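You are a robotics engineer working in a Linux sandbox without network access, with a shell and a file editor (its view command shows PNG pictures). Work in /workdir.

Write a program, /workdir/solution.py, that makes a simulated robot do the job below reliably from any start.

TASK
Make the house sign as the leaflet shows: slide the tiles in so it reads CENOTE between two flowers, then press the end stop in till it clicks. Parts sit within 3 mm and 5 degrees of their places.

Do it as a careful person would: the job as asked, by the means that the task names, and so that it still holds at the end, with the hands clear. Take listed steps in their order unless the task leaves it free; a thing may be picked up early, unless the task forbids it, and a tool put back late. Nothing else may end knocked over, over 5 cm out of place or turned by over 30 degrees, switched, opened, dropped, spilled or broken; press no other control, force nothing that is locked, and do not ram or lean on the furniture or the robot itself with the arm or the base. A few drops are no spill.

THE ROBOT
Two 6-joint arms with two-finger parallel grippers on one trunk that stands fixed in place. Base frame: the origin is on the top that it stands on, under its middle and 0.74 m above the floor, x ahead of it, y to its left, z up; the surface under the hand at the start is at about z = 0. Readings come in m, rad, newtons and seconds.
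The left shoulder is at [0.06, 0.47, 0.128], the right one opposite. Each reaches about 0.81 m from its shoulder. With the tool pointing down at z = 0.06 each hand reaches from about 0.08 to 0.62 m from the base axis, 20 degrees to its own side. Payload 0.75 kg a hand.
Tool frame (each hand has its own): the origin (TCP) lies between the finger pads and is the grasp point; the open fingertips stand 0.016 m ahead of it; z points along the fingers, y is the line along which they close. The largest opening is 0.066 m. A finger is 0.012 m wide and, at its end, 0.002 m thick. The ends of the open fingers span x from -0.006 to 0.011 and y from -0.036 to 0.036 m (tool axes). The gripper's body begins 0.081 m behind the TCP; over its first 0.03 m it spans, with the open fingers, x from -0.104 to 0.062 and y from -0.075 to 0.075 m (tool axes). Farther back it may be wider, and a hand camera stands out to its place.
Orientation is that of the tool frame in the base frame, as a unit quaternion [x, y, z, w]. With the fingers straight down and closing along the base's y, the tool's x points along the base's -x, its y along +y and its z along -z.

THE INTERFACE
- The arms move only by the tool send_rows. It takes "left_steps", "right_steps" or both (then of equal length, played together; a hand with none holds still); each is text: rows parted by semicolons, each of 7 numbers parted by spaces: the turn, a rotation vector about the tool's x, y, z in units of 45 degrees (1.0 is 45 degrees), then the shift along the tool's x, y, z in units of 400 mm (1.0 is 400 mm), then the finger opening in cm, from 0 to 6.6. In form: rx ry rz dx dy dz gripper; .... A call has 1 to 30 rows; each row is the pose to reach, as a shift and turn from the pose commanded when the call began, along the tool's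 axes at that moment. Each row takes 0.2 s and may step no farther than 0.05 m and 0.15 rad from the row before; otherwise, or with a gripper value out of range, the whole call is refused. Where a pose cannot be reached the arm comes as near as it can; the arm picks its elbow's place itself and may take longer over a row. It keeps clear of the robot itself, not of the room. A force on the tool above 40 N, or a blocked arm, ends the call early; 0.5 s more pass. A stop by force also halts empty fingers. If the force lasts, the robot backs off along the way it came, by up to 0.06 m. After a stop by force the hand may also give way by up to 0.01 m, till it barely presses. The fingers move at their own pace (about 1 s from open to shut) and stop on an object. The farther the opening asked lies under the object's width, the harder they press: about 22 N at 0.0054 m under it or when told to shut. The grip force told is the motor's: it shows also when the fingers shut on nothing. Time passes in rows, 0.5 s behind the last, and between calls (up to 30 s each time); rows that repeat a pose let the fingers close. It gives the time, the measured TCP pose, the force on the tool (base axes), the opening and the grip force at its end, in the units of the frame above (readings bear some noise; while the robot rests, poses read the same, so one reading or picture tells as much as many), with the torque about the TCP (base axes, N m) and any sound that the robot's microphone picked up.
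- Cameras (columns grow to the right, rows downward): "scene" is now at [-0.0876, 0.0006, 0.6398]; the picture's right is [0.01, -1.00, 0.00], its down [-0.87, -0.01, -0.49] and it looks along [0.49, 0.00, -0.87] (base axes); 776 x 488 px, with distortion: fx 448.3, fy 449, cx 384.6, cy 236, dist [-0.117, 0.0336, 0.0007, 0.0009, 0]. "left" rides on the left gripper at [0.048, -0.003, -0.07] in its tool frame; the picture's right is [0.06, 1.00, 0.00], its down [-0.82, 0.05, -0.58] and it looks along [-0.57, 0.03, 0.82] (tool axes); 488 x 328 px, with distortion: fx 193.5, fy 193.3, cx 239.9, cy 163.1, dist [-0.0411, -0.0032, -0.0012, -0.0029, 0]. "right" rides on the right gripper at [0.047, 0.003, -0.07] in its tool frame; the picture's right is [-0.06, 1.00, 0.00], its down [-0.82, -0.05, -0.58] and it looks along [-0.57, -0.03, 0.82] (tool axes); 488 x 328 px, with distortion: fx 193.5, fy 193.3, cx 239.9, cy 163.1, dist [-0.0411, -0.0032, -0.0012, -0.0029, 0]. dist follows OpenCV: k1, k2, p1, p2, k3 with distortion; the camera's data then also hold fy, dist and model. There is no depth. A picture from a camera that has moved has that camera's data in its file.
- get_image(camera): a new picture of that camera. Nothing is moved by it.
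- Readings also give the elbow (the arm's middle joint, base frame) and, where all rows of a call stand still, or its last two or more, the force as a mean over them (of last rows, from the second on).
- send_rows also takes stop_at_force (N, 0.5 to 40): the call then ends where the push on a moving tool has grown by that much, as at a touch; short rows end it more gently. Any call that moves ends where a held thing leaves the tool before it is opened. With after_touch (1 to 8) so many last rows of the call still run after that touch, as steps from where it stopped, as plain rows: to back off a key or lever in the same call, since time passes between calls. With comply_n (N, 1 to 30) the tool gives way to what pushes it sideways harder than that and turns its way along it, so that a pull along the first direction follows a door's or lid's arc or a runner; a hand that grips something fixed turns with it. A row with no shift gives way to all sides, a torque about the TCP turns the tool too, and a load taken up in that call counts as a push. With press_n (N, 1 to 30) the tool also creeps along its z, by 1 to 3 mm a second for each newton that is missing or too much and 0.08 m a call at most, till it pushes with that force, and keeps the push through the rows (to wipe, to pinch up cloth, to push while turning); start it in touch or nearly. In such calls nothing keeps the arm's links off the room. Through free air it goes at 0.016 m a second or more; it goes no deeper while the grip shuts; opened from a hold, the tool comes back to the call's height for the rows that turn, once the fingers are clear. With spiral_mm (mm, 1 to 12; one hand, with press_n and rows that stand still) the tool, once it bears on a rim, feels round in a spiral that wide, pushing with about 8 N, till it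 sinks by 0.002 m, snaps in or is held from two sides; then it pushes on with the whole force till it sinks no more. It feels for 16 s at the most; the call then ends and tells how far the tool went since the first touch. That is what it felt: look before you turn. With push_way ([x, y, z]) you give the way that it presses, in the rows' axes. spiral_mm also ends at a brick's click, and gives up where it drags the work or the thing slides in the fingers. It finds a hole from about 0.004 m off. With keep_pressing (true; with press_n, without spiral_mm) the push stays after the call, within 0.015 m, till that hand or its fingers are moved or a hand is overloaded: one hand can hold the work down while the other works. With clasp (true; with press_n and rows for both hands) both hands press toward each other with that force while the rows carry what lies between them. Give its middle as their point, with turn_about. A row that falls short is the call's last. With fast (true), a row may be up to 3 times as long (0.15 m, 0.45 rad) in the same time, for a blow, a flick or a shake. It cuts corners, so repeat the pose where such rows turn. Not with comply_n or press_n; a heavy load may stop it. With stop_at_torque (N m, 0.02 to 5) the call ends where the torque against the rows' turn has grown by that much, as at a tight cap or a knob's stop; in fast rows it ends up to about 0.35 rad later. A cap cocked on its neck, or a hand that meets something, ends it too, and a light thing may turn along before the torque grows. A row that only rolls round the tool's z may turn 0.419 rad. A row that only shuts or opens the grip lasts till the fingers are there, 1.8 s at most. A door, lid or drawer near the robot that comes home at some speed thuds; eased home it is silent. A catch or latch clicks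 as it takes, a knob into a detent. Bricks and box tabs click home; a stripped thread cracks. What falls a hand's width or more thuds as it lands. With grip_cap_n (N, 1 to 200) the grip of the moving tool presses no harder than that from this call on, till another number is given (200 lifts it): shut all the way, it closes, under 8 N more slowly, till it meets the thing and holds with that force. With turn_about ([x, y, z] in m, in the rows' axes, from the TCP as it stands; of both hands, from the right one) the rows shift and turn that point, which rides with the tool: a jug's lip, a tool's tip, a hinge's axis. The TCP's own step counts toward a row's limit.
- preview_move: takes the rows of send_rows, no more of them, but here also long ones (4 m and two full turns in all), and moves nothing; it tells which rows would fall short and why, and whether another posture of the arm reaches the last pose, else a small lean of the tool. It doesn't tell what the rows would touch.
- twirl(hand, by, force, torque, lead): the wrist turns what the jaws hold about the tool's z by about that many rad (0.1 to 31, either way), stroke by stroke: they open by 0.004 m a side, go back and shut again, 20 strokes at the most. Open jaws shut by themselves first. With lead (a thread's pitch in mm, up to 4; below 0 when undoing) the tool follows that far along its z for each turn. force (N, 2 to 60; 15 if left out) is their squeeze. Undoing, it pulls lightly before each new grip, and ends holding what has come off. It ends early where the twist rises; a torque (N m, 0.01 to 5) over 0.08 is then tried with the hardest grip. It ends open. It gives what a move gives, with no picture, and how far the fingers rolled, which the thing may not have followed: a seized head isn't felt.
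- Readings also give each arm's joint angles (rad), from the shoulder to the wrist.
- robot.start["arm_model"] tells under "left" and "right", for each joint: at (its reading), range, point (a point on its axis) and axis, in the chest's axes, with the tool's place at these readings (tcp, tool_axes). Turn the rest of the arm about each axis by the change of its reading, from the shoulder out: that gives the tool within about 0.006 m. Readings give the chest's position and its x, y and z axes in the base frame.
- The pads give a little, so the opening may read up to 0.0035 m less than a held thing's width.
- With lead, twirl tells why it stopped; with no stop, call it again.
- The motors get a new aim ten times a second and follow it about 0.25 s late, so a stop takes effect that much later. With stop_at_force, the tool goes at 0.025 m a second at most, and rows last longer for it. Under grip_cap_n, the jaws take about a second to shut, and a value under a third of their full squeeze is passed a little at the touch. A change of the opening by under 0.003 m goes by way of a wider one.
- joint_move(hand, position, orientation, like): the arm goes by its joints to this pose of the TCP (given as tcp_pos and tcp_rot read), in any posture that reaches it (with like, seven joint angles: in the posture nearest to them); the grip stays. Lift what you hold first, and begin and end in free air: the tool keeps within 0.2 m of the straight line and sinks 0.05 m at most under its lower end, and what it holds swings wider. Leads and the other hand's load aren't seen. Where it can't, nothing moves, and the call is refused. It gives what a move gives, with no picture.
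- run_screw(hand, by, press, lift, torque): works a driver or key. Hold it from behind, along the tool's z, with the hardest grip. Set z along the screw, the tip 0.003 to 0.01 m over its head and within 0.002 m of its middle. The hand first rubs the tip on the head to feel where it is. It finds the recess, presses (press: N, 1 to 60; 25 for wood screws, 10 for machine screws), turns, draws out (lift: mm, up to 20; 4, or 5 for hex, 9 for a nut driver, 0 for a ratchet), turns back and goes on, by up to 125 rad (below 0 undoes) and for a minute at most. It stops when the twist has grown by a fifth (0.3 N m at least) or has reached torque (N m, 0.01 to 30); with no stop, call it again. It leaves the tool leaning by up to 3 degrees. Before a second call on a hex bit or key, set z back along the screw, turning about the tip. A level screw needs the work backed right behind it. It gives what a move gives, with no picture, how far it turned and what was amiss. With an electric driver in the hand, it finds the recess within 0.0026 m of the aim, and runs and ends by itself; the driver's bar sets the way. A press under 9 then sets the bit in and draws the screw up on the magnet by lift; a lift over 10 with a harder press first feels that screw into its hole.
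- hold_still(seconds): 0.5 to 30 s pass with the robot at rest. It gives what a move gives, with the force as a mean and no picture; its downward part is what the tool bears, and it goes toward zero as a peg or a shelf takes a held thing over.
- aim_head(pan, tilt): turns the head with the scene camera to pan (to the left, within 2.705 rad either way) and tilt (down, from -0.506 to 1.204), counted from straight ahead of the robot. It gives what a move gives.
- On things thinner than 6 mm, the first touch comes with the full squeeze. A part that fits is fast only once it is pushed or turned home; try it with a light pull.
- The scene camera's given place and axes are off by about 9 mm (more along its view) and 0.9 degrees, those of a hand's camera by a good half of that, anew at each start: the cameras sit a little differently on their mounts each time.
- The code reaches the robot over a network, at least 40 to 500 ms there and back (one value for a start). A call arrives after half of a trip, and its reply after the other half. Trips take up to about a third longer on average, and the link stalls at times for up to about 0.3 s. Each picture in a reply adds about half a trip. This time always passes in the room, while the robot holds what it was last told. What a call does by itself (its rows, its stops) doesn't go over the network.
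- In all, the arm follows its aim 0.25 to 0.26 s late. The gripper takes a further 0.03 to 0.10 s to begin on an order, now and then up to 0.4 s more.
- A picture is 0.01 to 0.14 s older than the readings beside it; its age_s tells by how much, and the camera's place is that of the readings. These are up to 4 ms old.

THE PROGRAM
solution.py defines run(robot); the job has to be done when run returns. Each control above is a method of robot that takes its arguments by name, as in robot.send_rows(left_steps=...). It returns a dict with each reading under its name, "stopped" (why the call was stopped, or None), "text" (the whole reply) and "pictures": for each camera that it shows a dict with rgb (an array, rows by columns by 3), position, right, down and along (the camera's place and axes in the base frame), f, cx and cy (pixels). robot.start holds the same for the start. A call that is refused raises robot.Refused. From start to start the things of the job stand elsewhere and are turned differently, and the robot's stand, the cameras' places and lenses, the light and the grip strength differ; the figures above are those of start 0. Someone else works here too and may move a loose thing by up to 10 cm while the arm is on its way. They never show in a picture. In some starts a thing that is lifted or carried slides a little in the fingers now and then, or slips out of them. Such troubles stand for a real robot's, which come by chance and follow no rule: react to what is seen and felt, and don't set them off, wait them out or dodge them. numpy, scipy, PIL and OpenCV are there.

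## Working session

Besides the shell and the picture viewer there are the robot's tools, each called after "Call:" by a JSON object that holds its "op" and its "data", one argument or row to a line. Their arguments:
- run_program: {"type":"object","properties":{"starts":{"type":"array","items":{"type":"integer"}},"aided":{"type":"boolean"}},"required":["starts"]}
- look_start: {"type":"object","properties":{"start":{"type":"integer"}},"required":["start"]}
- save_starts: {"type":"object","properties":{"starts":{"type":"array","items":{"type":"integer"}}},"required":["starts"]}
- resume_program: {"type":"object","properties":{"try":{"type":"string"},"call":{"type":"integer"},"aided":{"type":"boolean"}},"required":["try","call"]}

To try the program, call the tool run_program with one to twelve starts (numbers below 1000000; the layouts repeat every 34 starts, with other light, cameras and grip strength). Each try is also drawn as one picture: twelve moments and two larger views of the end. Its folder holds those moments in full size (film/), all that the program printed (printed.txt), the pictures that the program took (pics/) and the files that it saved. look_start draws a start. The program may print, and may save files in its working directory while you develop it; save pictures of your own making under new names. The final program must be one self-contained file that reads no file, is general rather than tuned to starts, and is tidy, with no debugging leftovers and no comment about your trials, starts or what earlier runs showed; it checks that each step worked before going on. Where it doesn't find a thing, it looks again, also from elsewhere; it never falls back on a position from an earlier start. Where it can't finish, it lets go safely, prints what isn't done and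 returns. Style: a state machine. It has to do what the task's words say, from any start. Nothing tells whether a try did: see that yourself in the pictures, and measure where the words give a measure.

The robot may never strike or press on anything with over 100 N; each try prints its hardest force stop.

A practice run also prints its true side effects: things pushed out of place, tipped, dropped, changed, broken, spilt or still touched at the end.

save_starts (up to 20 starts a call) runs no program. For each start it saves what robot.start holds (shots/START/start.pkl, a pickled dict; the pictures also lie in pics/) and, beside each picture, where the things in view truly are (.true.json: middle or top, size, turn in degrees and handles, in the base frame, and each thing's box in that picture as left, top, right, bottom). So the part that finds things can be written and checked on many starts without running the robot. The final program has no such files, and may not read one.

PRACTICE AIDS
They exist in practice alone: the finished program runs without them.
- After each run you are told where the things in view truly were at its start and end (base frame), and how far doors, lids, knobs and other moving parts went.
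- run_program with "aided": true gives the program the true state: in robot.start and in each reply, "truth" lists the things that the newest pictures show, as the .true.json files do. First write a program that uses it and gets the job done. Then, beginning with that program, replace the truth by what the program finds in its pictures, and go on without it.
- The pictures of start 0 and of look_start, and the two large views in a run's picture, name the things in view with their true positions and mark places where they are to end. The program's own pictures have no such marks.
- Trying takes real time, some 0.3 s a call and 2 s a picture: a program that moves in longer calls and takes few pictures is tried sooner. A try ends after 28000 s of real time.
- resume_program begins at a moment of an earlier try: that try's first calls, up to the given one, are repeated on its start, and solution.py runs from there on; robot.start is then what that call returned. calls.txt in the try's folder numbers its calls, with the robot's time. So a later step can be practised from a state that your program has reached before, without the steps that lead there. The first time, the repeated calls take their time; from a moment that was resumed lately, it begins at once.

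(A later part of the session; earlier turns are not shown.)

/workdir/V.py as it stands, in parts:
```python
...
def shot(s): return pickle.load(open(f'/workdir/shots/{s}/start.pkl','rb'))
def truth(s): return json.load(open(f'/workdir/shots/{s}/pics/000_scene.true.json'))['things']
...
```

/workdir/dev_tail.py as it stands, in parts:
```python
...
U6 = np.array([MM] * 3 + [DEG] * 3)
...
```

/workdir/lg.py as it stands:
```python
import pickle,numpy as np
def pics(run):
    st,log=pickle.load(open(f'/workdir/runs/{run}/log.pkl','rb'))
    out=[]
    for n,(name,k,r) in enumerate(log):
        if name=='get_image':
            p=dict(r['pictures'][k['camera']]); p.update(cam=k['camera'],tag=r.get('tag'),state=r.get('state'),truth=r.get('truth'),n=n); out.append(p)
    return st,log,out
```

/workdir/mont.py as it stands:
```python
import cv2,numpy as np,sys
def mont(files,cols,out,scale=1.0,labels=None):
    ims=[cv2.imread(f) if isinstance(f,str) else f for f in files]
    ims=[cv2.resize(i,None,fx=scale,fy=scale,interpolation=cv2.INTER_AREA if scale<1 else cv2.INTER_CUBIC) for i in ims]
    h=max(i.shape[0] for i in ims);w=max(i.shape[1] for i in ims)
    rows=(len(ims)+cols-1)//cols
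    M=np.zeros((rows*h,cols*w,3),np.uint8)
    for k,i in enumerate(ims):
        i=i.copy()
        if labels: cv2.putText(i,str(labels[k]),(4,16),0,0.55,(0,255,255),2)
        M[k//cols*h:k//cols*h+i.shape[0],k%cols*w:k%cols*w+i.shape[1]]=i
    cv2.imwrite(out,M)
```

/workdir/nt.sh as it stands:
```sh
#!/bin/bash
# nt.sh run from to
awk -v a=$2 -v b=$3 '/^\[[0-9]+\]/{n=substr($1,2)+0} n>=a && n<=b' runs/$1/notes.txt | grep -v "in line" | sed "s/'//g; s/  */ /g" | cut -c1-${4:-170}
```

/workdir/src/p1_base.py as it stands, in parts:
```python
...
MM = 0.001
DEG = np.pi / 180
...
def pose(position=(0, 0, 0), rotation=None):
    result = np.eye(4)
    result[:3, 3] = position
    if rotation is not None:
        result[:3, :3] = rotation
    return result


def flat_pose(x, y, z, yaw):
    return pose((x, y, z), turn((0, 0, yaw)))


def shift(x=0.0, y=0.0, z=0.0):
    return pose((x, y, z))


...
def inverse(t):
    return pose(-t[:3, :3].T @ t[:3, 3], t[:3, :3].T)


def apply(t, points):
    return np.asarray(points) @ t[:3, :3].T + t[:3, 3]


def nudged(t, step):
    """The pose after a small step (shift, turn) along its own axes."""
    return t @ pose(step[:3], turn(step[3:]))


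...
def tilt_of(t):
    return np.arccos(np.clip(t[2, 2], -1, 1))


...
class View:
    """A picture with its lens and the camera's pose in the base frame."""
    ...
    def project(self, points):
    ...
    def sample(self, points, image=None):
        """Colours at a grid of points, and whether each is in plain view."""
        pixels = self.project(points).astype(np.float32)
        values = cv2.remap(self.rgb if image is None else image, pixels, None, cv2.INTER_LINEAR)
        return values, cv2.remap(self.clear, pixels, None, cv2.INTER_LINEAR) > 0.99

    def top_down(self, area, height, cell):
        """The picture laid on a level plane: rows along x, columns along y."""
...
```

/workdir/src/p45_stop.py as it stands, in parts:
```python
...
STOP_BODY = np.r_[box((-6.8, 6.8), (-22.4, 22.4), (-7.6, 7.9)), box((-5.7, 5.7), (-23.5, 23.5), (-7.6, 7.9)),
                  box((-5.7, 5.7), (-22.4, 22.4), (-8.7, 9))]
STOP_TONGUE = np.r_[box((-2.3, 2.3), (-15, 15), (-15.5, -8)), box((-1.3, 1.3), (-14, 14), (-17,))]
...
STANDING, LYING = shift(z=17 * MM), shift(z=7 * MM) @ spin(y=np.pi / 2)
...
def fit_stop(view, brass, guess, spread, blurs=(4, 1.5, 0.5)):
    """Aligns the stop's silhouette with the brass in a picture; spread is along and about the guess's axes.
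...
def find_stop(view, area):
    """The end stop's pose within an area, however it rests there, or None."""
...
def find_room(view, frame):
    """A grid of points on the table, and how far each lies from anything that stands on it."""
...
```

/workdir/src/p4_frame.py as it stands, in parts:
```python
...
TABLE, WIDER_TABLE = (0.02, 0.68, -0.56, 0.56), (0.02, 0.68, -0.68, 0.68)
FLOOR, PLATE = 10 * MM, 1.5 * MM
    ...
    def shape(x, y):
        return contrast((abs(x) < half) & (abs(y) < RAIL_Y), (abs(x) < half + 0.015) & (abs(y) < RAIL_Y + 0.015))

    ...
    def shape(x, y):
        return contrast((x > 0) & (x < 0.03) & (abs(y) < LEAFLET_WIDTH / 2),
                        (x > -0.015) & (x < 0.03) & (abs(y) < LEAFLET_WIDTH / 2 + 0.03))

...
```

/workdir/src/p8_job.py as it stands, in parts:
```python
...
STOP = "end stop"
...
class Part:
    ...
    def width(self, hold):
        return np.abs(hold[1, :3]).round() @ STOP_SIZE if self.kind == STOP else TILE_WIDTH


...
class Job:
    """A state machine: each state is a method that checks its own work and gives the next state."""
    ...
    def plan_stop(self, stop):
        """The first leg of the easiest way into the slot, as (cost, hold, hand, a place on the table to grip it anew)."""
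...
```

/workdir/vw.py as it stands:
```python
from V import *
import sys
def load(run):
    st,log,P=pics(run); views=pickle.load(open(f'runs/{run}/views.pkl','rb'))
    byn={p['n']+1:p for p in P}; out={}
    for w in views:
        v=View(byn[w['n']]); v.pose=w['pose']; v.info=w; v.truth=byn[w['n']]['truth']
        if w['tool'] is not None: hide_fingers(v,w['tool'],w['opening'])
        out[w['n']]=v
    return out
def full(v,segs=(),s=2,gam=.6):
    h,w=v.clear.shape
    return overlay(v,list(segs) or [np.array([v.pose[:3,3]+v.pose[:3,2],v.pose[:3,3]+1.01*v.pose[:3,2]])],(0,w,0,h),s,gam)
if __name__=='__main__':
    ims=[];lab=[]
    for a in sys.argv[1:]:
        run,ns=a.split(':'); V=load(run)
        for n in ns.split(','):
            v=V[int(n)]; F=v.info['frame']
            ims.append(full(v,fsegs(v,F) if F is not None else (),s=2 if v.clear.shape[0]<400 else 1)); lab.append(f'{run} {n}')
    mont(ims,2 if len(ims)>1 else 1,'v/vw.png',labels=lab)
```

```bash
cd /workdir && export OMP_NUM_THREADS=1 && cat > t21.py <<'EOF'
from V import *
import sys
class R: Refused=KeyError
G=fit_stop.__globals__; G['note']=lambda *a:None
ims=[]
for s in range(int(sys.argv[1]),34,2):
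    r=R(); r.start=shot(s); J=Job(r); T=truth(s); t0=time.time()
    fr=[t for t in T if 'frame' in t['name']][0]; lf=[t for t in T if 'leaf' in t['name']][0]; st=[t for t in T if 'stop' in t['name']][0]
    J.frame=flat_pose(*fr['centre'][:2],FLOOR,fr['yaw']*DEG)@shift(.1705,-.01)
    for h in J.hands: h.leaflet=flat_pose(*lf['centre'][:2],0,(lf['yaw']+90)*DEG)@shift(-.0965)
    v=View(r.start['pictures']['scene']); J.room=find_room(v,J.frame)
    S=find_stop(v,TABLE) if st['tilt']>45 else flat_pose(*st['centre'][:2],st['foot_top_z'][0],st['yaw']*DEG)@STANDING
    out=[]; pts=[]
    for k in range(4):
        c,hold,h,rest,goal=J.plan_stop(S)
        l=lambda p:np.degrees(np.arccos(-(p@inverse(hold))[2,2]))
        out.append('%.1f %s w%d %2.0f>%2.0f %s'%(c,h.side[0],Part(STOP,S).width(hold)/MM,l(S),l(goal),'slot' if rest is None else ('stand' if rest[2,2]>.5 else 'lie')+str(rest[:2,3])))
        if rest is None or not np.isfinite(c): break
        S=rest; pts.append(rest)
    print(s,' | '.join(out),'%.1fs'%(time.time()-t0))
    p,c,cl=v.top_down(TABLE,5*MM,4*MM); im=(255*np.clip(c[...,::-1]/200,0,1)**.7).astype(np.uint8); im[J.room[1]==0]//=2; im[J.room[1]==0,0]=200
    for q in pts: cv2.circle(im,tuple(np.round((q[:2,3]-p[0,0,:2])/.004).astype(int)[::-1].tolist()),6,(0,0,255),1)
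    ims.append(im[::-1,::-1].copy())
mont(ims,5,'v/vw%s.png'%sys.argv[1])
EOF
(python t21.py 0 > o1.txt & python t21.py 1 > o2.txt; wait; cat o1.txt o2.txt | sort -n)
```

```text
0 0.5 r w14  0> 0 slot 1.5s
1 0.3 r w14  0> 0 slot 1.6s
2 2.1 r w14 20>20 slot 1.5s
3 4.6 r w48  0> 0 stand[0.31 0.  ] | 0.3 l w14  0> 0 slot 2.6s
4 0.5 r w14  0> 0 slot 1.5s
5 0.5 r w14  0> 0 slot 1.4s
6 0.3 r w14  0> 0 slot 1.5s
7 0.4 r w14  0> 0 slot 1.4s
8 4.5 r w14  0> 0 stand[ 0.31 -0.  ] | 0.3 l w14  0> 0 slot 2.5s
9 0.3 r w14  0> 0 slot 1.4s
10 13.1 r w48  0> 0 lie[0.15 0.01] | 8.5 l w48 40>50 stand[0.15 0.01] | 0.3 l w14  0> 0 slot 5.0s
11 0.4 r w14  0> 0 slot 1.4s
12 0.2 r w14  0> 0 slot 1.4s
13 0.3 r w14  0> 0 slot 1.4s
14 0.7 r w14  0> 0 slot 1.4s
15 0.6 r w14  0> 0 slot 1.4s
16 0.4 r w14  0> 0 slot 1.4s
17 8.4 r w48 40>50 stand[ 0.3  -0.43] | 0.5 r w14  0> 0 slot 5.4s
18 1.8 r w14 10>10 slot 1.4s
19 2.9 r w14 20>20 slot 1.3s
20 0.3 r w14  0> 0 slot 1.4s
21 0.4 r w14  0> 0 slot 1.4s
22 8.4 r w48 40>50 stand[ 0.3 -0.5] | 0.5 r w14  0> 0 slot 3.6s
23 0.4 r w14  0> 0 slot 1.3s
24 4.6 r w14  0> 0 stand[0.28 0.  ] | 0.4 l w14  0> 0 slot 2.5s
25 8.4 r w48 40>50 stand[ 0.32 -0.32] | 0.6 r w14  0> 0 slot 4.5s
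26 0.3 r w14  0> 0 slot 1.4s
27 1.4 r w14 10>10 slot 1.4s
28 4.6 r w14  0> 0 stand[ 0.3 -0. ] | 0.4 l w14  0> 0 slot 2.5s
29 2.4 r w14 30>30 slot 1.4s
30 8.4 r w48 40>50 stand[ 0.3  -0.47] | 0.5 r w14  0> 0 slot 3.6s
31 4.4 r w48  0> 0 stand[0.32 0.  ] | 0.3 l w14  0> 0 slot 2.5s
32 4.5 r w48  0> 0 stand[ 0.34 -0.  ] | 0.3 l w14  0> 0 slot 2.4s
33 4.6 r w48  0> 0 stand[ 0.31 -0.  ] | 0.4 l w14  0> 0 slot 2.4s
```

View /workdir/v/vw0.png

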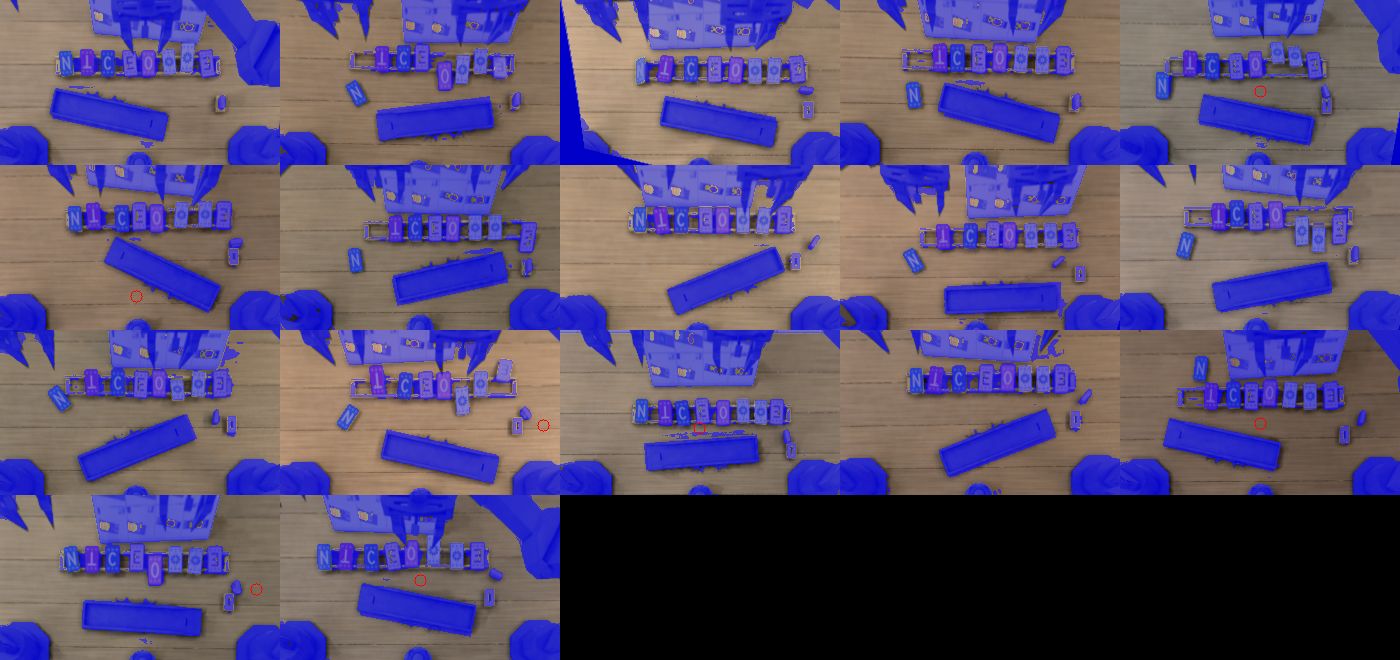

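Call:
{"op": "run_program", "data": {
  "starts": [0,15,22,8],
  "aided": true
}}

```text
start 0: the program ran to its end; ended at 505 s after 209 calls; force stops 0; side effects: none; picture: runs/012_start0/film.png
truly, at the start (base frame, m): iron sign frame middle [0.22, 0.114, 0.01], turned -102.0 degrees; flower tile middle [0.41, -0.122, 0.016], turned -85.0 degrees; letter tile middle [0.405, 0.12, 0.016], turned -90.0 degrees; letter tile middle [0.404, -0.272, 0.016], turned 97.0 degrees; letter tile middle [0.405, 0.283, 0.016], turned -85.0 degrees; letter tile middle [0.405, -0.04, 0.016], turned -90.0 degrees; letter tile middle [0.41, 0.201, 0.016], turned 91.0 degrees; letter tile middle [0.406, 0.033, 0.016], turned -85.0 degrees; flower tile middle [0.428, -0.194, 0.015], turned -90.0 degrees; end stop middle [0.25, -0.33, 0.017], turned -90.0 degrees; leaflet middle [0.612, -0.042, 0.133], turned -96.0 degrees
truly, at the end (base frame, m): iron sign frame middle [0.235, 0.162, 0.01], turned -102.0 degrees; flower tile middle [0.41, -0.122, 0.016], turned -85.0 degrees; letter tile middle [0.405, 0.12, 0.016], turned -90.0 degrees; letter tile middle [0.404, -0.272, 0.016], turned 97.0 degrees; letter tile middle [0.405, 0.283, 0.016], turned -85.0 degrees; letter tile middle [0.405, -0.04, 0.016], turned -90.0 degrees; letter tile middle [0.41, 0.201, 0.016], turned 91.0 degrees; letter tile middle [0.406, 0.033, 0.016], turned -85.0 degrees; flower tile middle [0.428, -0.194, 0.015], turned -90.0 degrees; end stop middle [0.188, -0.003, 0.015], turned -101.0 degrees
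press_stop: the end stop has not clicked
press_stop: the end stop has not clicked
press_stop: the end stop has not clicked
press_stop: the end stop has not clicked
press_stop: the end stop has not clicked
press_stop: the end stop has not clicked
press_stop: the end stop has not clicked
press_stop: the end stop has not clicked
press_stop: the end stop has not clicked
Not done: the tiles are in, but the end stop has not clicked home.

start 15: the program ran to its end; ended at 540 s after 225 calls; force stops 1, the hardest at 40 N; side effects: none; picture: runs/012_start15/film.png
truly, at the start (base frame, m): iron sign frame middle [0.235, -0.177, 0.01], turned 100.0 degrees; flower tile middle [0.405, -0.27, 0.016], turned -90.0 degrees; letter tile middle [0.409, -0.034, 0.016], turned -89.0 degrees; letter tile middle [0.408, -0.424, 0.016], turned 87.0 degrees; letter tile middle [0.276, 0.176, 0.004], turned -71.0 degrees; letter tile middle [0.412, -0.185, 0.016], turned -88.0 degrees; letter tile middle [0.41, 0.072, 0.016], turned 89.0 degrees; letter tile middle [0.405, -0.11, 0.016], turned -90.0 degrees; flower tile middle [0.404, -0.336, 0.016], turned -87.0 degrees; end stop middle [0.341, -0.49, 0.013], turned 105.0 degrees; leaflet middle [0.628, -0.106, 0.133], turned -87.0 degrees
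truly, at the end (base frame, m): iron sign frame middle [0.246, -0.167, 0.01], turned 96.0 degrees; flower tile middle [0.405, -0.27, 0.016], turned -90.0 degrees; letter tile middle [0.409, -0.034, 0.016], turned -89.0 degrees; letter tile middle [0.408, -0.424, 0.016], turned 87.0 degrees; letter tile middle [0.276, 0.176, 0.004], turned -71.0 degrees; letter tile middle [0.412, -0.185, 0.016], turned -88.0 degrees; letter tile middle [0.41, 0.072, 0.016], turned 89.0 degrees; letter tile middle [0.405, -0.11, 0.016], turned -90.0 degrees; flower tile middle [0.404, -0.336, 0.016], turned -87.0 degrees; end stop middle [0.241, 0.005, 0.015], turned 97.0 degrees
press_stop: the end stop has not clicked
press_stop: the end stop has not clicked
press_stop: the end stop has not clicked
press_stop: the end stop has not clicked
press_stop: the end stop has not clicked
press_stop: the end stop has not clicked
press_stop: the end stop has not clicked
press_stop: the end stop has not clicked
press_stop: the end stop has not clicked
Not done: the tiles are in, but the end stop has not clicked home.

start 22: the program ran to its end; ended at 519 s after 204 calls; force stops 6, the hardest at 46 N; side effects: none; picture: runs/012_start22/film.png
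truly, at the start (base frame, m): iron sign frame middle [0.187, -0.08, 0.01], turned -103.0 degrees; flower tile middle [0.397, -0.163, 0.012], turned -84.0 degrees; letter tile middle [0.454, 0.06, 0.016], turned -95.0 degrees; letter tile middle [0.516, -0.328, 0.012], turned 76.0 degrees; letter tile middle [0.341, 0.292, 0.004], turned -123.0 degrees; letter tile middle [0.455, -0.09, 0.016], turned -90.0 degrees; letter tile middle [0.477, 0.17, 0.015], turned 93.0 degrees; letter tile middle [0.457, -0.021, 0.016], turned -87.0 degrees; flower tile middle [0.459, -0.233, 0.016], turned -92.0 degrees; end stop middle [0.349, -0.412, 0.007], turned -55.0 degrees; leaflet middle [0.659, 0.083, 0.133], turned -88.0 degrees
truly, at the end (base frame, m): iron sign frame middle [0.189, -0.073, 0.01], turned -103.0 degrees; flower tile middle [0.397, -0.163, 0.012], turned -84.0 degrees; letter tile middle [0.454, 0.06, 0.016], turned -95.0 degrees; letter tile middle [0.516, -0.328, 0.012], turned 76.0 degrees; letter tile middle [0.341, 0.292, 0.004], turned -123.0 degrees; letter tile middle [0.455, -0.09, 0.016], turned -90.0 degrees; letter tile middle [0.477, 0.17, 0.015], turned 93.0 degrees; letter tile middle [0.457, -0.021, 0.016], turned -87.0 degrees; flower tile middle [0.459, -0.233, 0.016], turned -92.0 degrees; end stop middle [0.138, -0.237, 0.015], turned 77.0 degrees
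rest_stop: the end stop is not where it was
press_stop: the end stop has not clicked
press_stop: the end stop has not clicked
press_stop: the end stop has not clicked
press_stop: the end stop has not clicked
press_stop: the end stop has not clicked
press_stop: the end stop has not clicked
press_stop: the end stop has not clicked
press_stop: the end stop has not clicked
Not done: the tiles are in, but the end stop has not clicked home.

start 8: the program ran to its end; ended at 458 s after 210 calls; force stops 2, the hardest at 41 N; side effects: none; picture: runs/012_start8/film.png
truly, at the start (base frame, m): iron sign frame middle [0.181, 0.012, 0.01], turned 79.0 degrees; flower tile middle [0.461, -0.077, 0.012], turned -86.0 degrees; letter tile middle [0.401, 0.184, 0.016], turned -90.0 degrees; letter tile middle [0.409, -0.225, 0.016], turned 98.0 degrees; letter tile middle [0.324, 0.387, 0.01], turned -93.0 degrees; letter tile middle [0.409, 0.011, 0.016], turned -86.0 degrees; letter tile middle [0.412, 0.273, 0.016], turned 90.0 degrees; letter tile middle [0.4, 0.089, 0.016], turned -85.0 degrees; flower tile middle [0.445, -0.148, 0.015], turned -87.0 degrees; end stop middle [0.302, -0.27, 0.015], turned -76.0 degrees; leaflet middle [0.639, -0.026, 0.133], turned -88.0 degrees
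truly, at the end (base frame, m): iron sign frame middle [0.187, -0.005, 0.01], turned 75.0 degrees; flower tile middle [0.461, -0.077, 0.012], turned -86.0 degrees; letter tile middle [0.401, 0.184, 0.016], turned -90.0 degrees; letter tile middle [0.409, -0.225, 0.016], turned 98.0 degrees; letter tile middle [0.324, 0.387, 0.01], turned -93.0 degrees; letter tile middle [0.409, 0.011, 0.016], turned -86.0 degrees; letter tile middle [0.412, 0.273, 0.016], turned 90.0 degrees; letter tile middle [0.4, 0.089, 0.016], turned -85.0 degrees; flower tile middle [0.445, -0.148, 0.015], turned -87.0 degrees; end stop middle [0.243, 0.157, 0.015], turned 75.0 degrees
fetch_stop: the end stop is not where it was
press_stop: the end stop has not clicked
press_stop: the end stop has not clicked
press_stop: the end stop has not clicked
press_stop: the end stop has not clicked
press_stop: the end stop has not clicked
press_stop: the end stop has not clicked
press_stop: the end stop has not clicked
press_stop: the end stop has not clicked
Not done: the tiles are in, but the end stop has not clicked home.
```

```bash
cd /workdir && for s in 0 15; do a=$(grep -m1 "== inspect_stop" runs/012_start$s/notes.txt | sed 's/^\[\([0-9]*\)\].*/\1/'); b=$(grep -m1 "TROUBLE the end stop has not" runs/012_start$s/notes.txt | sed 's/^\[\([0-9]*\)\].*/\1/'); ./nt.sh 012_start$s $a $((b+0)) 420; echo; done
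```

```text
[36] survey 8 [ 163.82 -48.25 10.15 -0. -0. -102.46] 
C [397.64 121.39 19.65 0.06 0.29 -90.12] 
O [397.17 -38.41 19.83 -0.09 0.01 -90.13] 
N [398.17 284.36 19.53 -0.04 -0.45 -84.9 ] 
T [402.9 202.81 19.74 -0.81 -0.29 90.55] 
E [401.88 34.96 15.24 0.48 -0.24 -85.38] 
E [ 396.86 -270.28 17.81 -0.26 0.36 96.84] 
* [ 404.32 -120.29 17.17 0.56 -0.22 -84.91] 
* [ 418.54 -192.52 18.9 10.96 -10.47 -89.98] 
end stop [ 242.03 -328.3 19.36 0.2 0.05 -89.52]
[36] == choose 8 None 78.90
[36] == inspect_stop 8 None 78.90
[38] stop [ 240.24 -327.25 19.13 -0.3 -0.09 -89.72] [ 0. -0. 1.] [-1.8 1.05 -0.23]
[38] == fetch_stop 8 right 89.50
[38] plan stop 0.52 right 0 0.00 1 [ 163.82 -48.25 19.15 -0. -0. -102.46]
[40] stop [ 240.71 -327.28 19.16 1.22 1.35 -89.13] [-0.03 -0. 1. ] [ 0.48 -0.03 0.03]
[41] grasp miss [-0.03 -0.28 0.34]
[42] gripped 13.30 20.10
[42] == insert_stop 8 right 100.40
[44] held 0.98833644 [ 0.27 2.14 0.72 -6.73 -0.05 -0.33]
[44] frame {rim: (65, 0.97), end: (27, 1.0), slot: (26, 1.0), lip: (42, 1.0)} [-2.34 -1.85 -1.19 -0.08 0.15 -0.21]
[46] held 0.98395455 [ 0.03 -0.54 0.75 -0.6 -0.1 -0.13]
[46] refined [ 0.08 -0.14 0.23 0. 0. 0.15]
[49] above [ 0.01 0.44 11.07 0.11 0.09 -0.14]
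[50] down [-0.11 1.05 6.76 0.13 0.2 -0.06]
[51] TEXT stopped in row 5 (right hand): it sank and bears again, or is held from two sides; the commanded pose is now the measured one [the right tool went since the first touch: [0.0013, 0.001, -0.0035], heard: snap, stopped in row 5 (right hand): it sank and bears again, or is held from two sides; the commanded pose is now the measured one]
[51] pressed {press_n: 10, spiral_mm: 4} [-4.03 1.21 4.05] [-0.3, -3.3, -2.5] False
[51] after [-3.68 2.53 -1.91 -0.51 1.21 -0.2 ]
[54] == check_stop 8 right 123.20
[57] frame {rim: (123, 0.98), end: (40, 0.97), slot: (0, 0.0), lip: (75, 1.0)} [-4.2 -0.89 -0.28 -0.27 -0.01 -0.17]
[57] check 0.975145 [ 0.55 1.55 0.58 -0.14 -0.13 0.44]
[57] == press_stop 8 right 126.70
[60] touch [ 0.02 2.04 18.79]
[61] pressed {press_n: 10} [-1.8 2.23 18.95] [1.1, 1.2, 13.5] False
[62] pressed {press_n: 18} [-3.76 2.35 19.07] [0.8, -2.5, 20.4] False
[63] pressed {press_n: 26} [-6.66 2.58 18.8 ] [-2.8, -4.1, 32.9] False
[64] pressed {press_n: 30} [-8.16 2.5 19. ] [-2.1, -4.1, 35.9] False
[66] TROUBLE the end stop has not clicked
[66] == recover 8 right 147.20

[37] survey 8 [222.9 -4.61 9.8 0. 0. 99.24] 
O [ 416.69 -184.68 18.27 -0.28 -0.27 -87.58] 
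N [278.17 176.45 9.16 -0.09 0.1 -71.1 ] 
T [415.49 73.45 16.57 -0.86 0.3 88.37] 
E [ 414.28 -427.02 16.79 -0.56 -0.14 87.03] 
C [414.98 -33.57 16.74 0.44 -0.09 -88.85] 
E [ 409.28 -109.7 18.3 -0.77 0.02 -90.07] 
* [ 410.29 -270.88 17.67 -0.69 0.15 -89.93] 
* [ 408.51 -336.59 19.41 -0.16 -0.34 -86.32] 
end stop [ 343.24 -490.09 18.98 0.1 0.14 -73.1 ]
[37] == choose 8 None 83.70
[37] == inspect_stop 8 None 83.70
[39] stop [ 345.17 -491.75 16.32 -0.29 -0.23 -74.58] [ 0.01 -0. 1. ] [ 1.93 -1.65 -2.66]
[39] == fetch_stop 8 right 94.40
[39] plan stop 0.65 right 0 0.00 2 [222.9 -4.61 18.8 0. 0. -80.76]
[41] stop [ 344.95 -491.19 18.04 -0.15 0.08 -74.45] [ 0. -0. 1.] [-0.23 0.56 1.72]
[42] grasp miss [ 1.51 -0.11 0.2 ]
[44] gripped 13.30 29.50
[44] == insert_stop 8 right 105.80
[46] held 0.99021834 [ 0.18 0.03 0.53 -5.74 0.03 0.1 ]
[46] frame {rim: (66, 1.0), end: (30, 1.0), slot: (13, 1.0), lip: (45, 0.8)} [ 1.23 1.67 -1.36 0.09 -0.07 0.49]
[48] held 0.988472 [ 0.05 0.88 0.86 -6.52 0.03 -0.07]
[48] refined [ 0.5 -0.16 0.18 0. 0. -0.17]
[51] above [-0.17 -0.32 11.77 0.07 0.2 -0.11]
[52] down [-0.13 -1.02 8.39 -0.54 -0.07 0.15]
[53] TEXT None [the right tool went since the first touch: [0.0007, -0.0042, -0.0024]]
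[53] pressed {press_n: 10, spiral_mm: 4} [-3.37 0.27 11.78] [0.8, -14.9, 7.6] False
[53] after [-3.69 -1.56 5.81 -1.58 -1.52 -0.28]
[56] == check_stop 8 right 144.20
[59] frame {rim: (131, 1.0), end: (27, 1.0), slot: (0, 0.0), lip: (78, 0.95)} [-4.02 -2.54 1.35 -0.17 -0.08 -0.23]
[59] check 0.98139936 [-0.41 -2.15 -1.2 0.2 -1.45 2.09]
[59] == press_stop 8 right 147.90
[62] TEXT None [heard: snap]
[62] touch [-0.32 -2.16 18.31]
[63] pressed {press_n: 10} [ 1.09 -3.08 18.32] [1.7, 3.6, 15.8] False
[64] pressed {press_n: 18} [ 2.47 -3.91 18.24] [0.4, 1.7, 22.1] False
[65] pressed {press_n: 26} [ 4.83 -5.43 18.29] [0.8, 0.1, 30.2] False
[66] pressed {press_n: 30} [ 5.36 -5.65 18.3 ] [-0.4, -1.8, 34.9] False
[68] TROUBLE the end stop has not clicked
[68] == recover 8 right 168.00
```

```bash
cd /workdir && export OMP_NUM_THREADS=1 && cat > t22.py <<'EOF'
from vw import *
import re
ims=[];lab=[]
def ov(v,S,s=2.2,half=(105,80)):
    c=v.project(S[:3,3]).astype(int); x0=int(np.clip(c[0]-half[0],0,488-2*half[0])); y0=int(np.clip(c[1]-half[1],0,328-2*half[1]))
    im=cv2.resize((255*np.clip(v.rgb[y0:y0+2*half[1],x0:x0+2*half[0],::-1]/220,0,1)**.7).astype(np.uint8),None,fx=s,fy=s,interpolation=cv2.INTER_CUBIC)
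    for C in (STOP_BODY,STOP_TONGUE): cv2.polylines(im,[cv2.convexHull(((v.project(apply(S,C))-(x0,y0)+.5)*s).astype(np.int32))],True,(0,0,255),1)
    m=cv2.resize(v.clear[y0:y0+2*half[1],x0:x0+2*half[0]],im.shape[1::-1])<.5; im[m,0]=np.minimum(255,im[m,0].astype(int)+60)
    return im
if __name__=='__main__':
  for run in sys.argv[1:]:
    V=load(run)
    for l in open(f'runs/{run}/notes.txt'):
        m=re.match(r'\[(\d+)\] held (\S+) \[(.*)\]',l)
        if m and V[int(m[1])].info['kind']==STOP:
            v=V[int(m[1])]; S=nudged(v.info['tool']@v.info['hold'],np.array(m[3].split(),float)*U6); t=[t for t in v.truth if 'stop' in t['name']][0]
            print(run,m[1],'est tilt %.1f true %d'%(tilt_of(S)/DEG,t['tilt']),'dz %.1f'%(S[2,3]-.004-t['centre'][2])*1, (S[2,3]-.004-t['centre'][2])/MM)
            ims.append(ov(v,S)); lab.append(f'{run[4:]} {m[1]}')
  mont(ims[:12],3,'v/vw.png',labels=lab)
EOF
python t22.py 012_start{0,15,22,8}
```

```text
012_start0 44 est tilt 6.6 true 1 dz -0.0 -2.9479597832871085
012_start0 46 est tilt 0.6 true 7 dz -0.0 -1.8862638843395556
012_start15 46 est tilt 5.8 true 0 dz 0.0 0.9248220809013469
012_start15 48 est tilt 6.7 true 6 dz 0.0 1.6105571488420933
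012_start22 48 est tilt 3.9 true 1 dz -0.0 -2.67016064309894
012_start22 64 est tilt 7.6 true 0 dz 0.0 1.3842272653258811
012_start22 66 est tilt 2.3 true 8 dz 0.0 2.780074941734916
012_start8 45 est tilt 6.7 true 7 dz -0.0 -1.390514005838131
012_start8 64 est tilt 4.8 true 1 dz -0.0 -0.6452947635757558
012_start8 66 est tilt 0.1 true 5 dz 0.0 0.16062413664372222
```

View /workdir/v/vw.png

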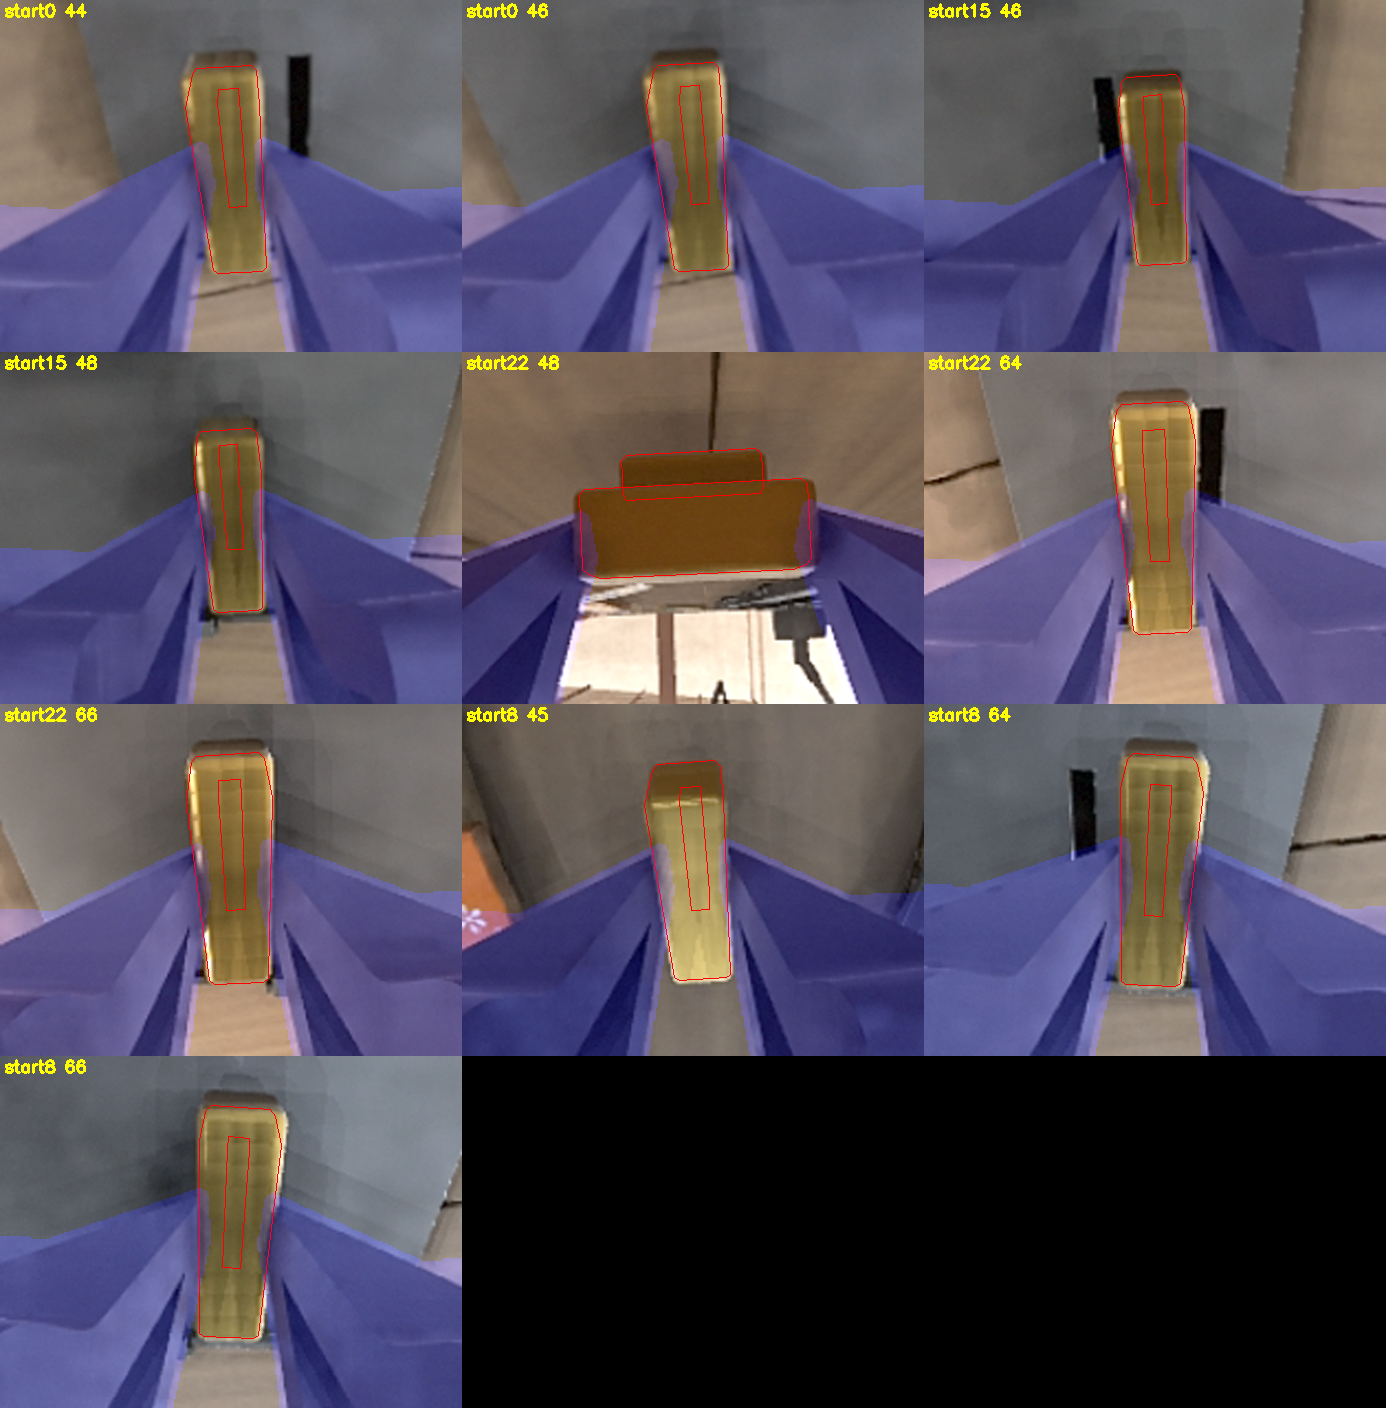

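```bash
cd /workdir && export OMP_NUM_THREADS=1 && cat > t23.py <<'EOF'
from vw import *
import re
ims=[]
for run,ns in (('012_start0',(44,46)),('012_start15',(46,48)),('012_start22',(64,66)),('012_start8',(45,64,66))):
    V=load(run)
    for n in ns:
        v=V[n]; S=v.info['tool']@v.info['hold']; near=np.sign(apply(inverse(S),v.pose[:3,3])[1])
        x,y=np.meshgrid(np.linspace(-4,4,9)*MM,np.arange(36,-36,-.2)*MM*near); c,_=v.sample(apply(S,np.stack([x,y,0*x+9*MM],-1)))
        ye=np.log((c[...,:2].min(-1)+8)/(c[...,2]+8)).mean(1); lu=np.sqrt(c.mean((1,2)))
        im=np.full((200,len(ye),3),255,np.uint8); im[:20]=np.clip(c.mean(1)[None,:,::-1]*1.4,0,255)
        for k in np.arange(0,1.1,.2): im[int(170-k*130)]=220
        cv2.polylines(im,[np.c_[np.arange(len(ye)),170-ye*130].astype(np.int32)],False,(0,0,255),1); cv2.polylines(im,[np.c_[np.arange(len(ye)),200-(lu-5)*15].astype(np.int32)],False,(0,0,0),1)
        ims.append(im)
mont(ims,3,'v/vw.png',scale=1.2)
EOF
python t23.py; ./nt.sh 012_start22 36 80 200 | grep -v "^[A-Z*] \["; ./nt.sh 012_start8 38 78 200| grep -v "^[A-Z*] \["
```

```text
[37] survey 8 [ 136.94 -242.9 11.1 -0. -0. -102.6 ] 
end stop [ 350.67 -414.33 8.36 44.95 81.28 -45.27]
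[37] == choose 8 None 87.80
[37] == inspect_stop 8 None 87.80
[39] stop [ 350.91 -414.19 6.24 42.02 82.29 -42.25] [-1. 0. 0.01] [ 0.24 0.13 -2.13]
[39] == fetch_stop 8 right 99.20
[39] plan stop 8.37 right 1 50.00 33 [ 296. -484. 17. 0. 0. 90.]
[41] stop [ 383.45 -468.54 7.66 48.4 79.75 -48.57] [-1. 0. 0.01] [ 32.54 -54.35 1.42]
[41] == fetch_stop 8 right 106.40
[41] plan stop 8.37 right 1 50.00 33 [ 300. -488. 17. 0. 0. 90.]
[43] stop [ 383.23 -467.79 5.4 48.93 79.94 -48.92] [-1. 0. 0.] [-0.22 0.75 -2.26]
[44] grasp miss [-0.64 0.66 0.14]
[45] gripped 46.90 29.40
[45] == rest_stop 8 right 118.00
[48] held 0.9877158 [ 2.55 -0.16 -1.46 -0.09 3.97 -0.01]
[50] down [ 0.49 0.71 -2.89 0.36 -0.39 -0.04]
[54] TROUBLE the end stop is not where it was
[54] == recover 8 right 138.40
[54] == survey 8 right 138.40
[56] survey 8 [ 136.97 -242.97 11.01 -0. -0. -102.57] 
end stop [ 304.65 -496.55 8.27 -65.93 71.27 65.93]
[56] == choose 8 right 145.60
[56] == inspect_stop 8 right 145.60
[58] stop [ 300.19 -489.37 16.14 0.17 -0.07 -89.92] [-0. 0. 1.] [-4.46 7.18 7.86]
[58] == fetch_stop 8 right 156.20
[58] plan stop 0.45 right 2 0.00 2 [ 136.97 -242.97 20.01 0. 0. 77.43]
[60] stop [ 300.29 -489.49 15.73 0. 0.04 -90. ] [-0. -0. 1.] [ 0.1 -0.12 -0.41]
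[61] grasp miss [-0.67 0.08 0.01]
[62] gripped 13.20 33.00
[62] == insert_stop 8 right 166.80
[64] held 0.98798436 [-0.02 -1.08 2.3 7.65 -0.04 0.11]
[64] frame {rim: (0, 0.0), end: (28, 1.0), slot: (13, 1.0), lip: (37, 1.0)} [ 0.66 -0.15 -0.71 0.08 0.09 -0.18]
[66] held 0.9871898 [ 0.02 0.01 0.61 2.28 -0.03 0.11]
[66] refined [ 0.08 -0.46 -0.01 0. 0. 0.04]
[68] above [ 0.16 0.13 10.51 0.11 -0.27 -0.02]
[69] down [-0.79 0.77 3.63 0.1 -0.06 0.21]
[70] TEXT stopped in row 5 (right hand): it sank and bears again, or is held from two sides; the commanded pose is now the measured one [the right tool went since the first touch: [0.0001, 0.0005, -0.
[70] pressed {press_n: 10, spiral_mm: 4} [-1.88 0.96 6.2 ] [-1.4, -2.3, -2.0] False
[70] after [-1.86 0.76 1.14 0.06 0.29 0.12]
[73] == check_stop 8 right 189.70
[76] frame {rim: (73, 0.92), end: (29, 0.97), slot: (0, 0.0), lip: (73, 0.88)} [-2.23 -1.1 0.07 -0.01 0.14 -0.35]
[76] check 0.95640695 [ 0.17 1.35 0.01 -0.02 0.12 -0.04]
[76] == press_stop 8 right 193.50
[79] touch [-0.24 1.71 18.77]
[80] pressed {press_n: 10} [-0.36 1.67 18.78] [-0.9, -2.2, 15.7] False
[39] stop [ 309.53 -268.5 15.99 -1.27 -1.4 -75.14] [ 0.03 -0. 1. ] [ 1.89 -2.01 -2.38]
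[39] == fetch_stop 8 right 79.10
[39] plan stop 4.55 right 0 0.00 3 [316. -4. 17. 0. 0. 0.]
[41] stop [ 308.99 -268.09 16.89 -0.79 -0.21 -75.79] [ 0.01 -0.01 1. ] [-0.54 0.41 0.9 ]
[42] grasp miss [ 1.16 -0.56 0.64]
[43] gripped 13.40 31.40
[43] == rest_stop 8 right 87.50
[45] held 0.99739474 [ 0.01 -0.14 2.06 -6.51 -0.07 0.02]
[47] down [ 0.16 -0.13 -1.63 -0.01 0.14 0.07]
[51] stop [316.62 -3.86 14.6 0.12 -0.49 0.24] [0.01 0. 1. ] [ 0.15 0.38 -0.86]
[51] == fetch_stop 8 right 101.00
[51] plan stop 0.35 left 2 0.00 1 [234.12 180.6 20.44 0. 0. 78.17]
[54] TROUBLE the end stop is not where it was
[54] == recover 8 left 113.00
[54] == survey 8 left 113.00
[56] survey 8 [234.2 180.53 11.38 0. 0. 78.17] 
end stop [ 316.23 54.9 20.11 0.46 0.25 -176.81]
[56] == choose 8 left 121.40
[56] == inspect_stop 8 left 121.40
[58] stop [319.82 52.74 15.75 -1.96 0.38 179.65] [-0.02 0. 1. ] [ 3.59 -2.16 -4.36]
[58] == fetch_stop 8 left 131.30
[58] plan stop 0.33 left 0 0.00 2 [ 234.2 180.53 20.38 -0. -0. -101.83]
[60] stop [319.99 52.64 14.76 0.04 -0.34 -0.32] [0.01 0. 1. ] [ 0.17 -0.1 -0.99]
[61] grasp miss [0.69 0.35 0.07]
[62] gripped 13.60 27.80
[62] == insert_stop 8 left 145.90
[64] held 0.99298215 [ 0.12 1.33 0.12 -4.86 -0.01 0.2 ]
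[64] frame {rim: (5, 0.6), end: (24, 1.0), slot: (19, 1.0), lip: (31, 1.0)} [-2.41 -0.69 0.16 0.03 0.02 0.06]
[66] held 0.9924863 [ 0.01 0.03 -0.04 0.02 -0.04 -0.01]
[66] refined [0.01 0.29 0.01 0. 0. 0.02]
[70] above [-0.59 0.03 11.31 0.06 0.1 -0.02]
[71] down [-0.61 -1.2 5.82 -0.36 0.35 0.11]
[72] TEXT stopped in row 5 (left hand): it sank and bears again, or is held from two sides; the commanded pose is now the measured one [the left tool went since the first touch: [0.0036, 0.0005, -0.01
[72] pressed {press_n: 10, spiral_mm: 4} [ 0.16 -3.1 2.65] [-0.1, -0.7, 3.9] False
[72] after [ 0.05 -5.01 -4.99 -1.21 1.35 -0.26]
[75] == check_stop 8 left 177.20
[78] frame {rim: (65, 0.97), end: (28, 1.0), slot: (0, 0.0), lip: (69, 1.0)} [ 0.08 -0.62 1.42 0.08 0.09 0.01]
[78] check 0.98713994 [ 0.18 -2.54 -5.15 0.11 -0.35 0.04]
[78] == press_stop 8 left 180.20
```

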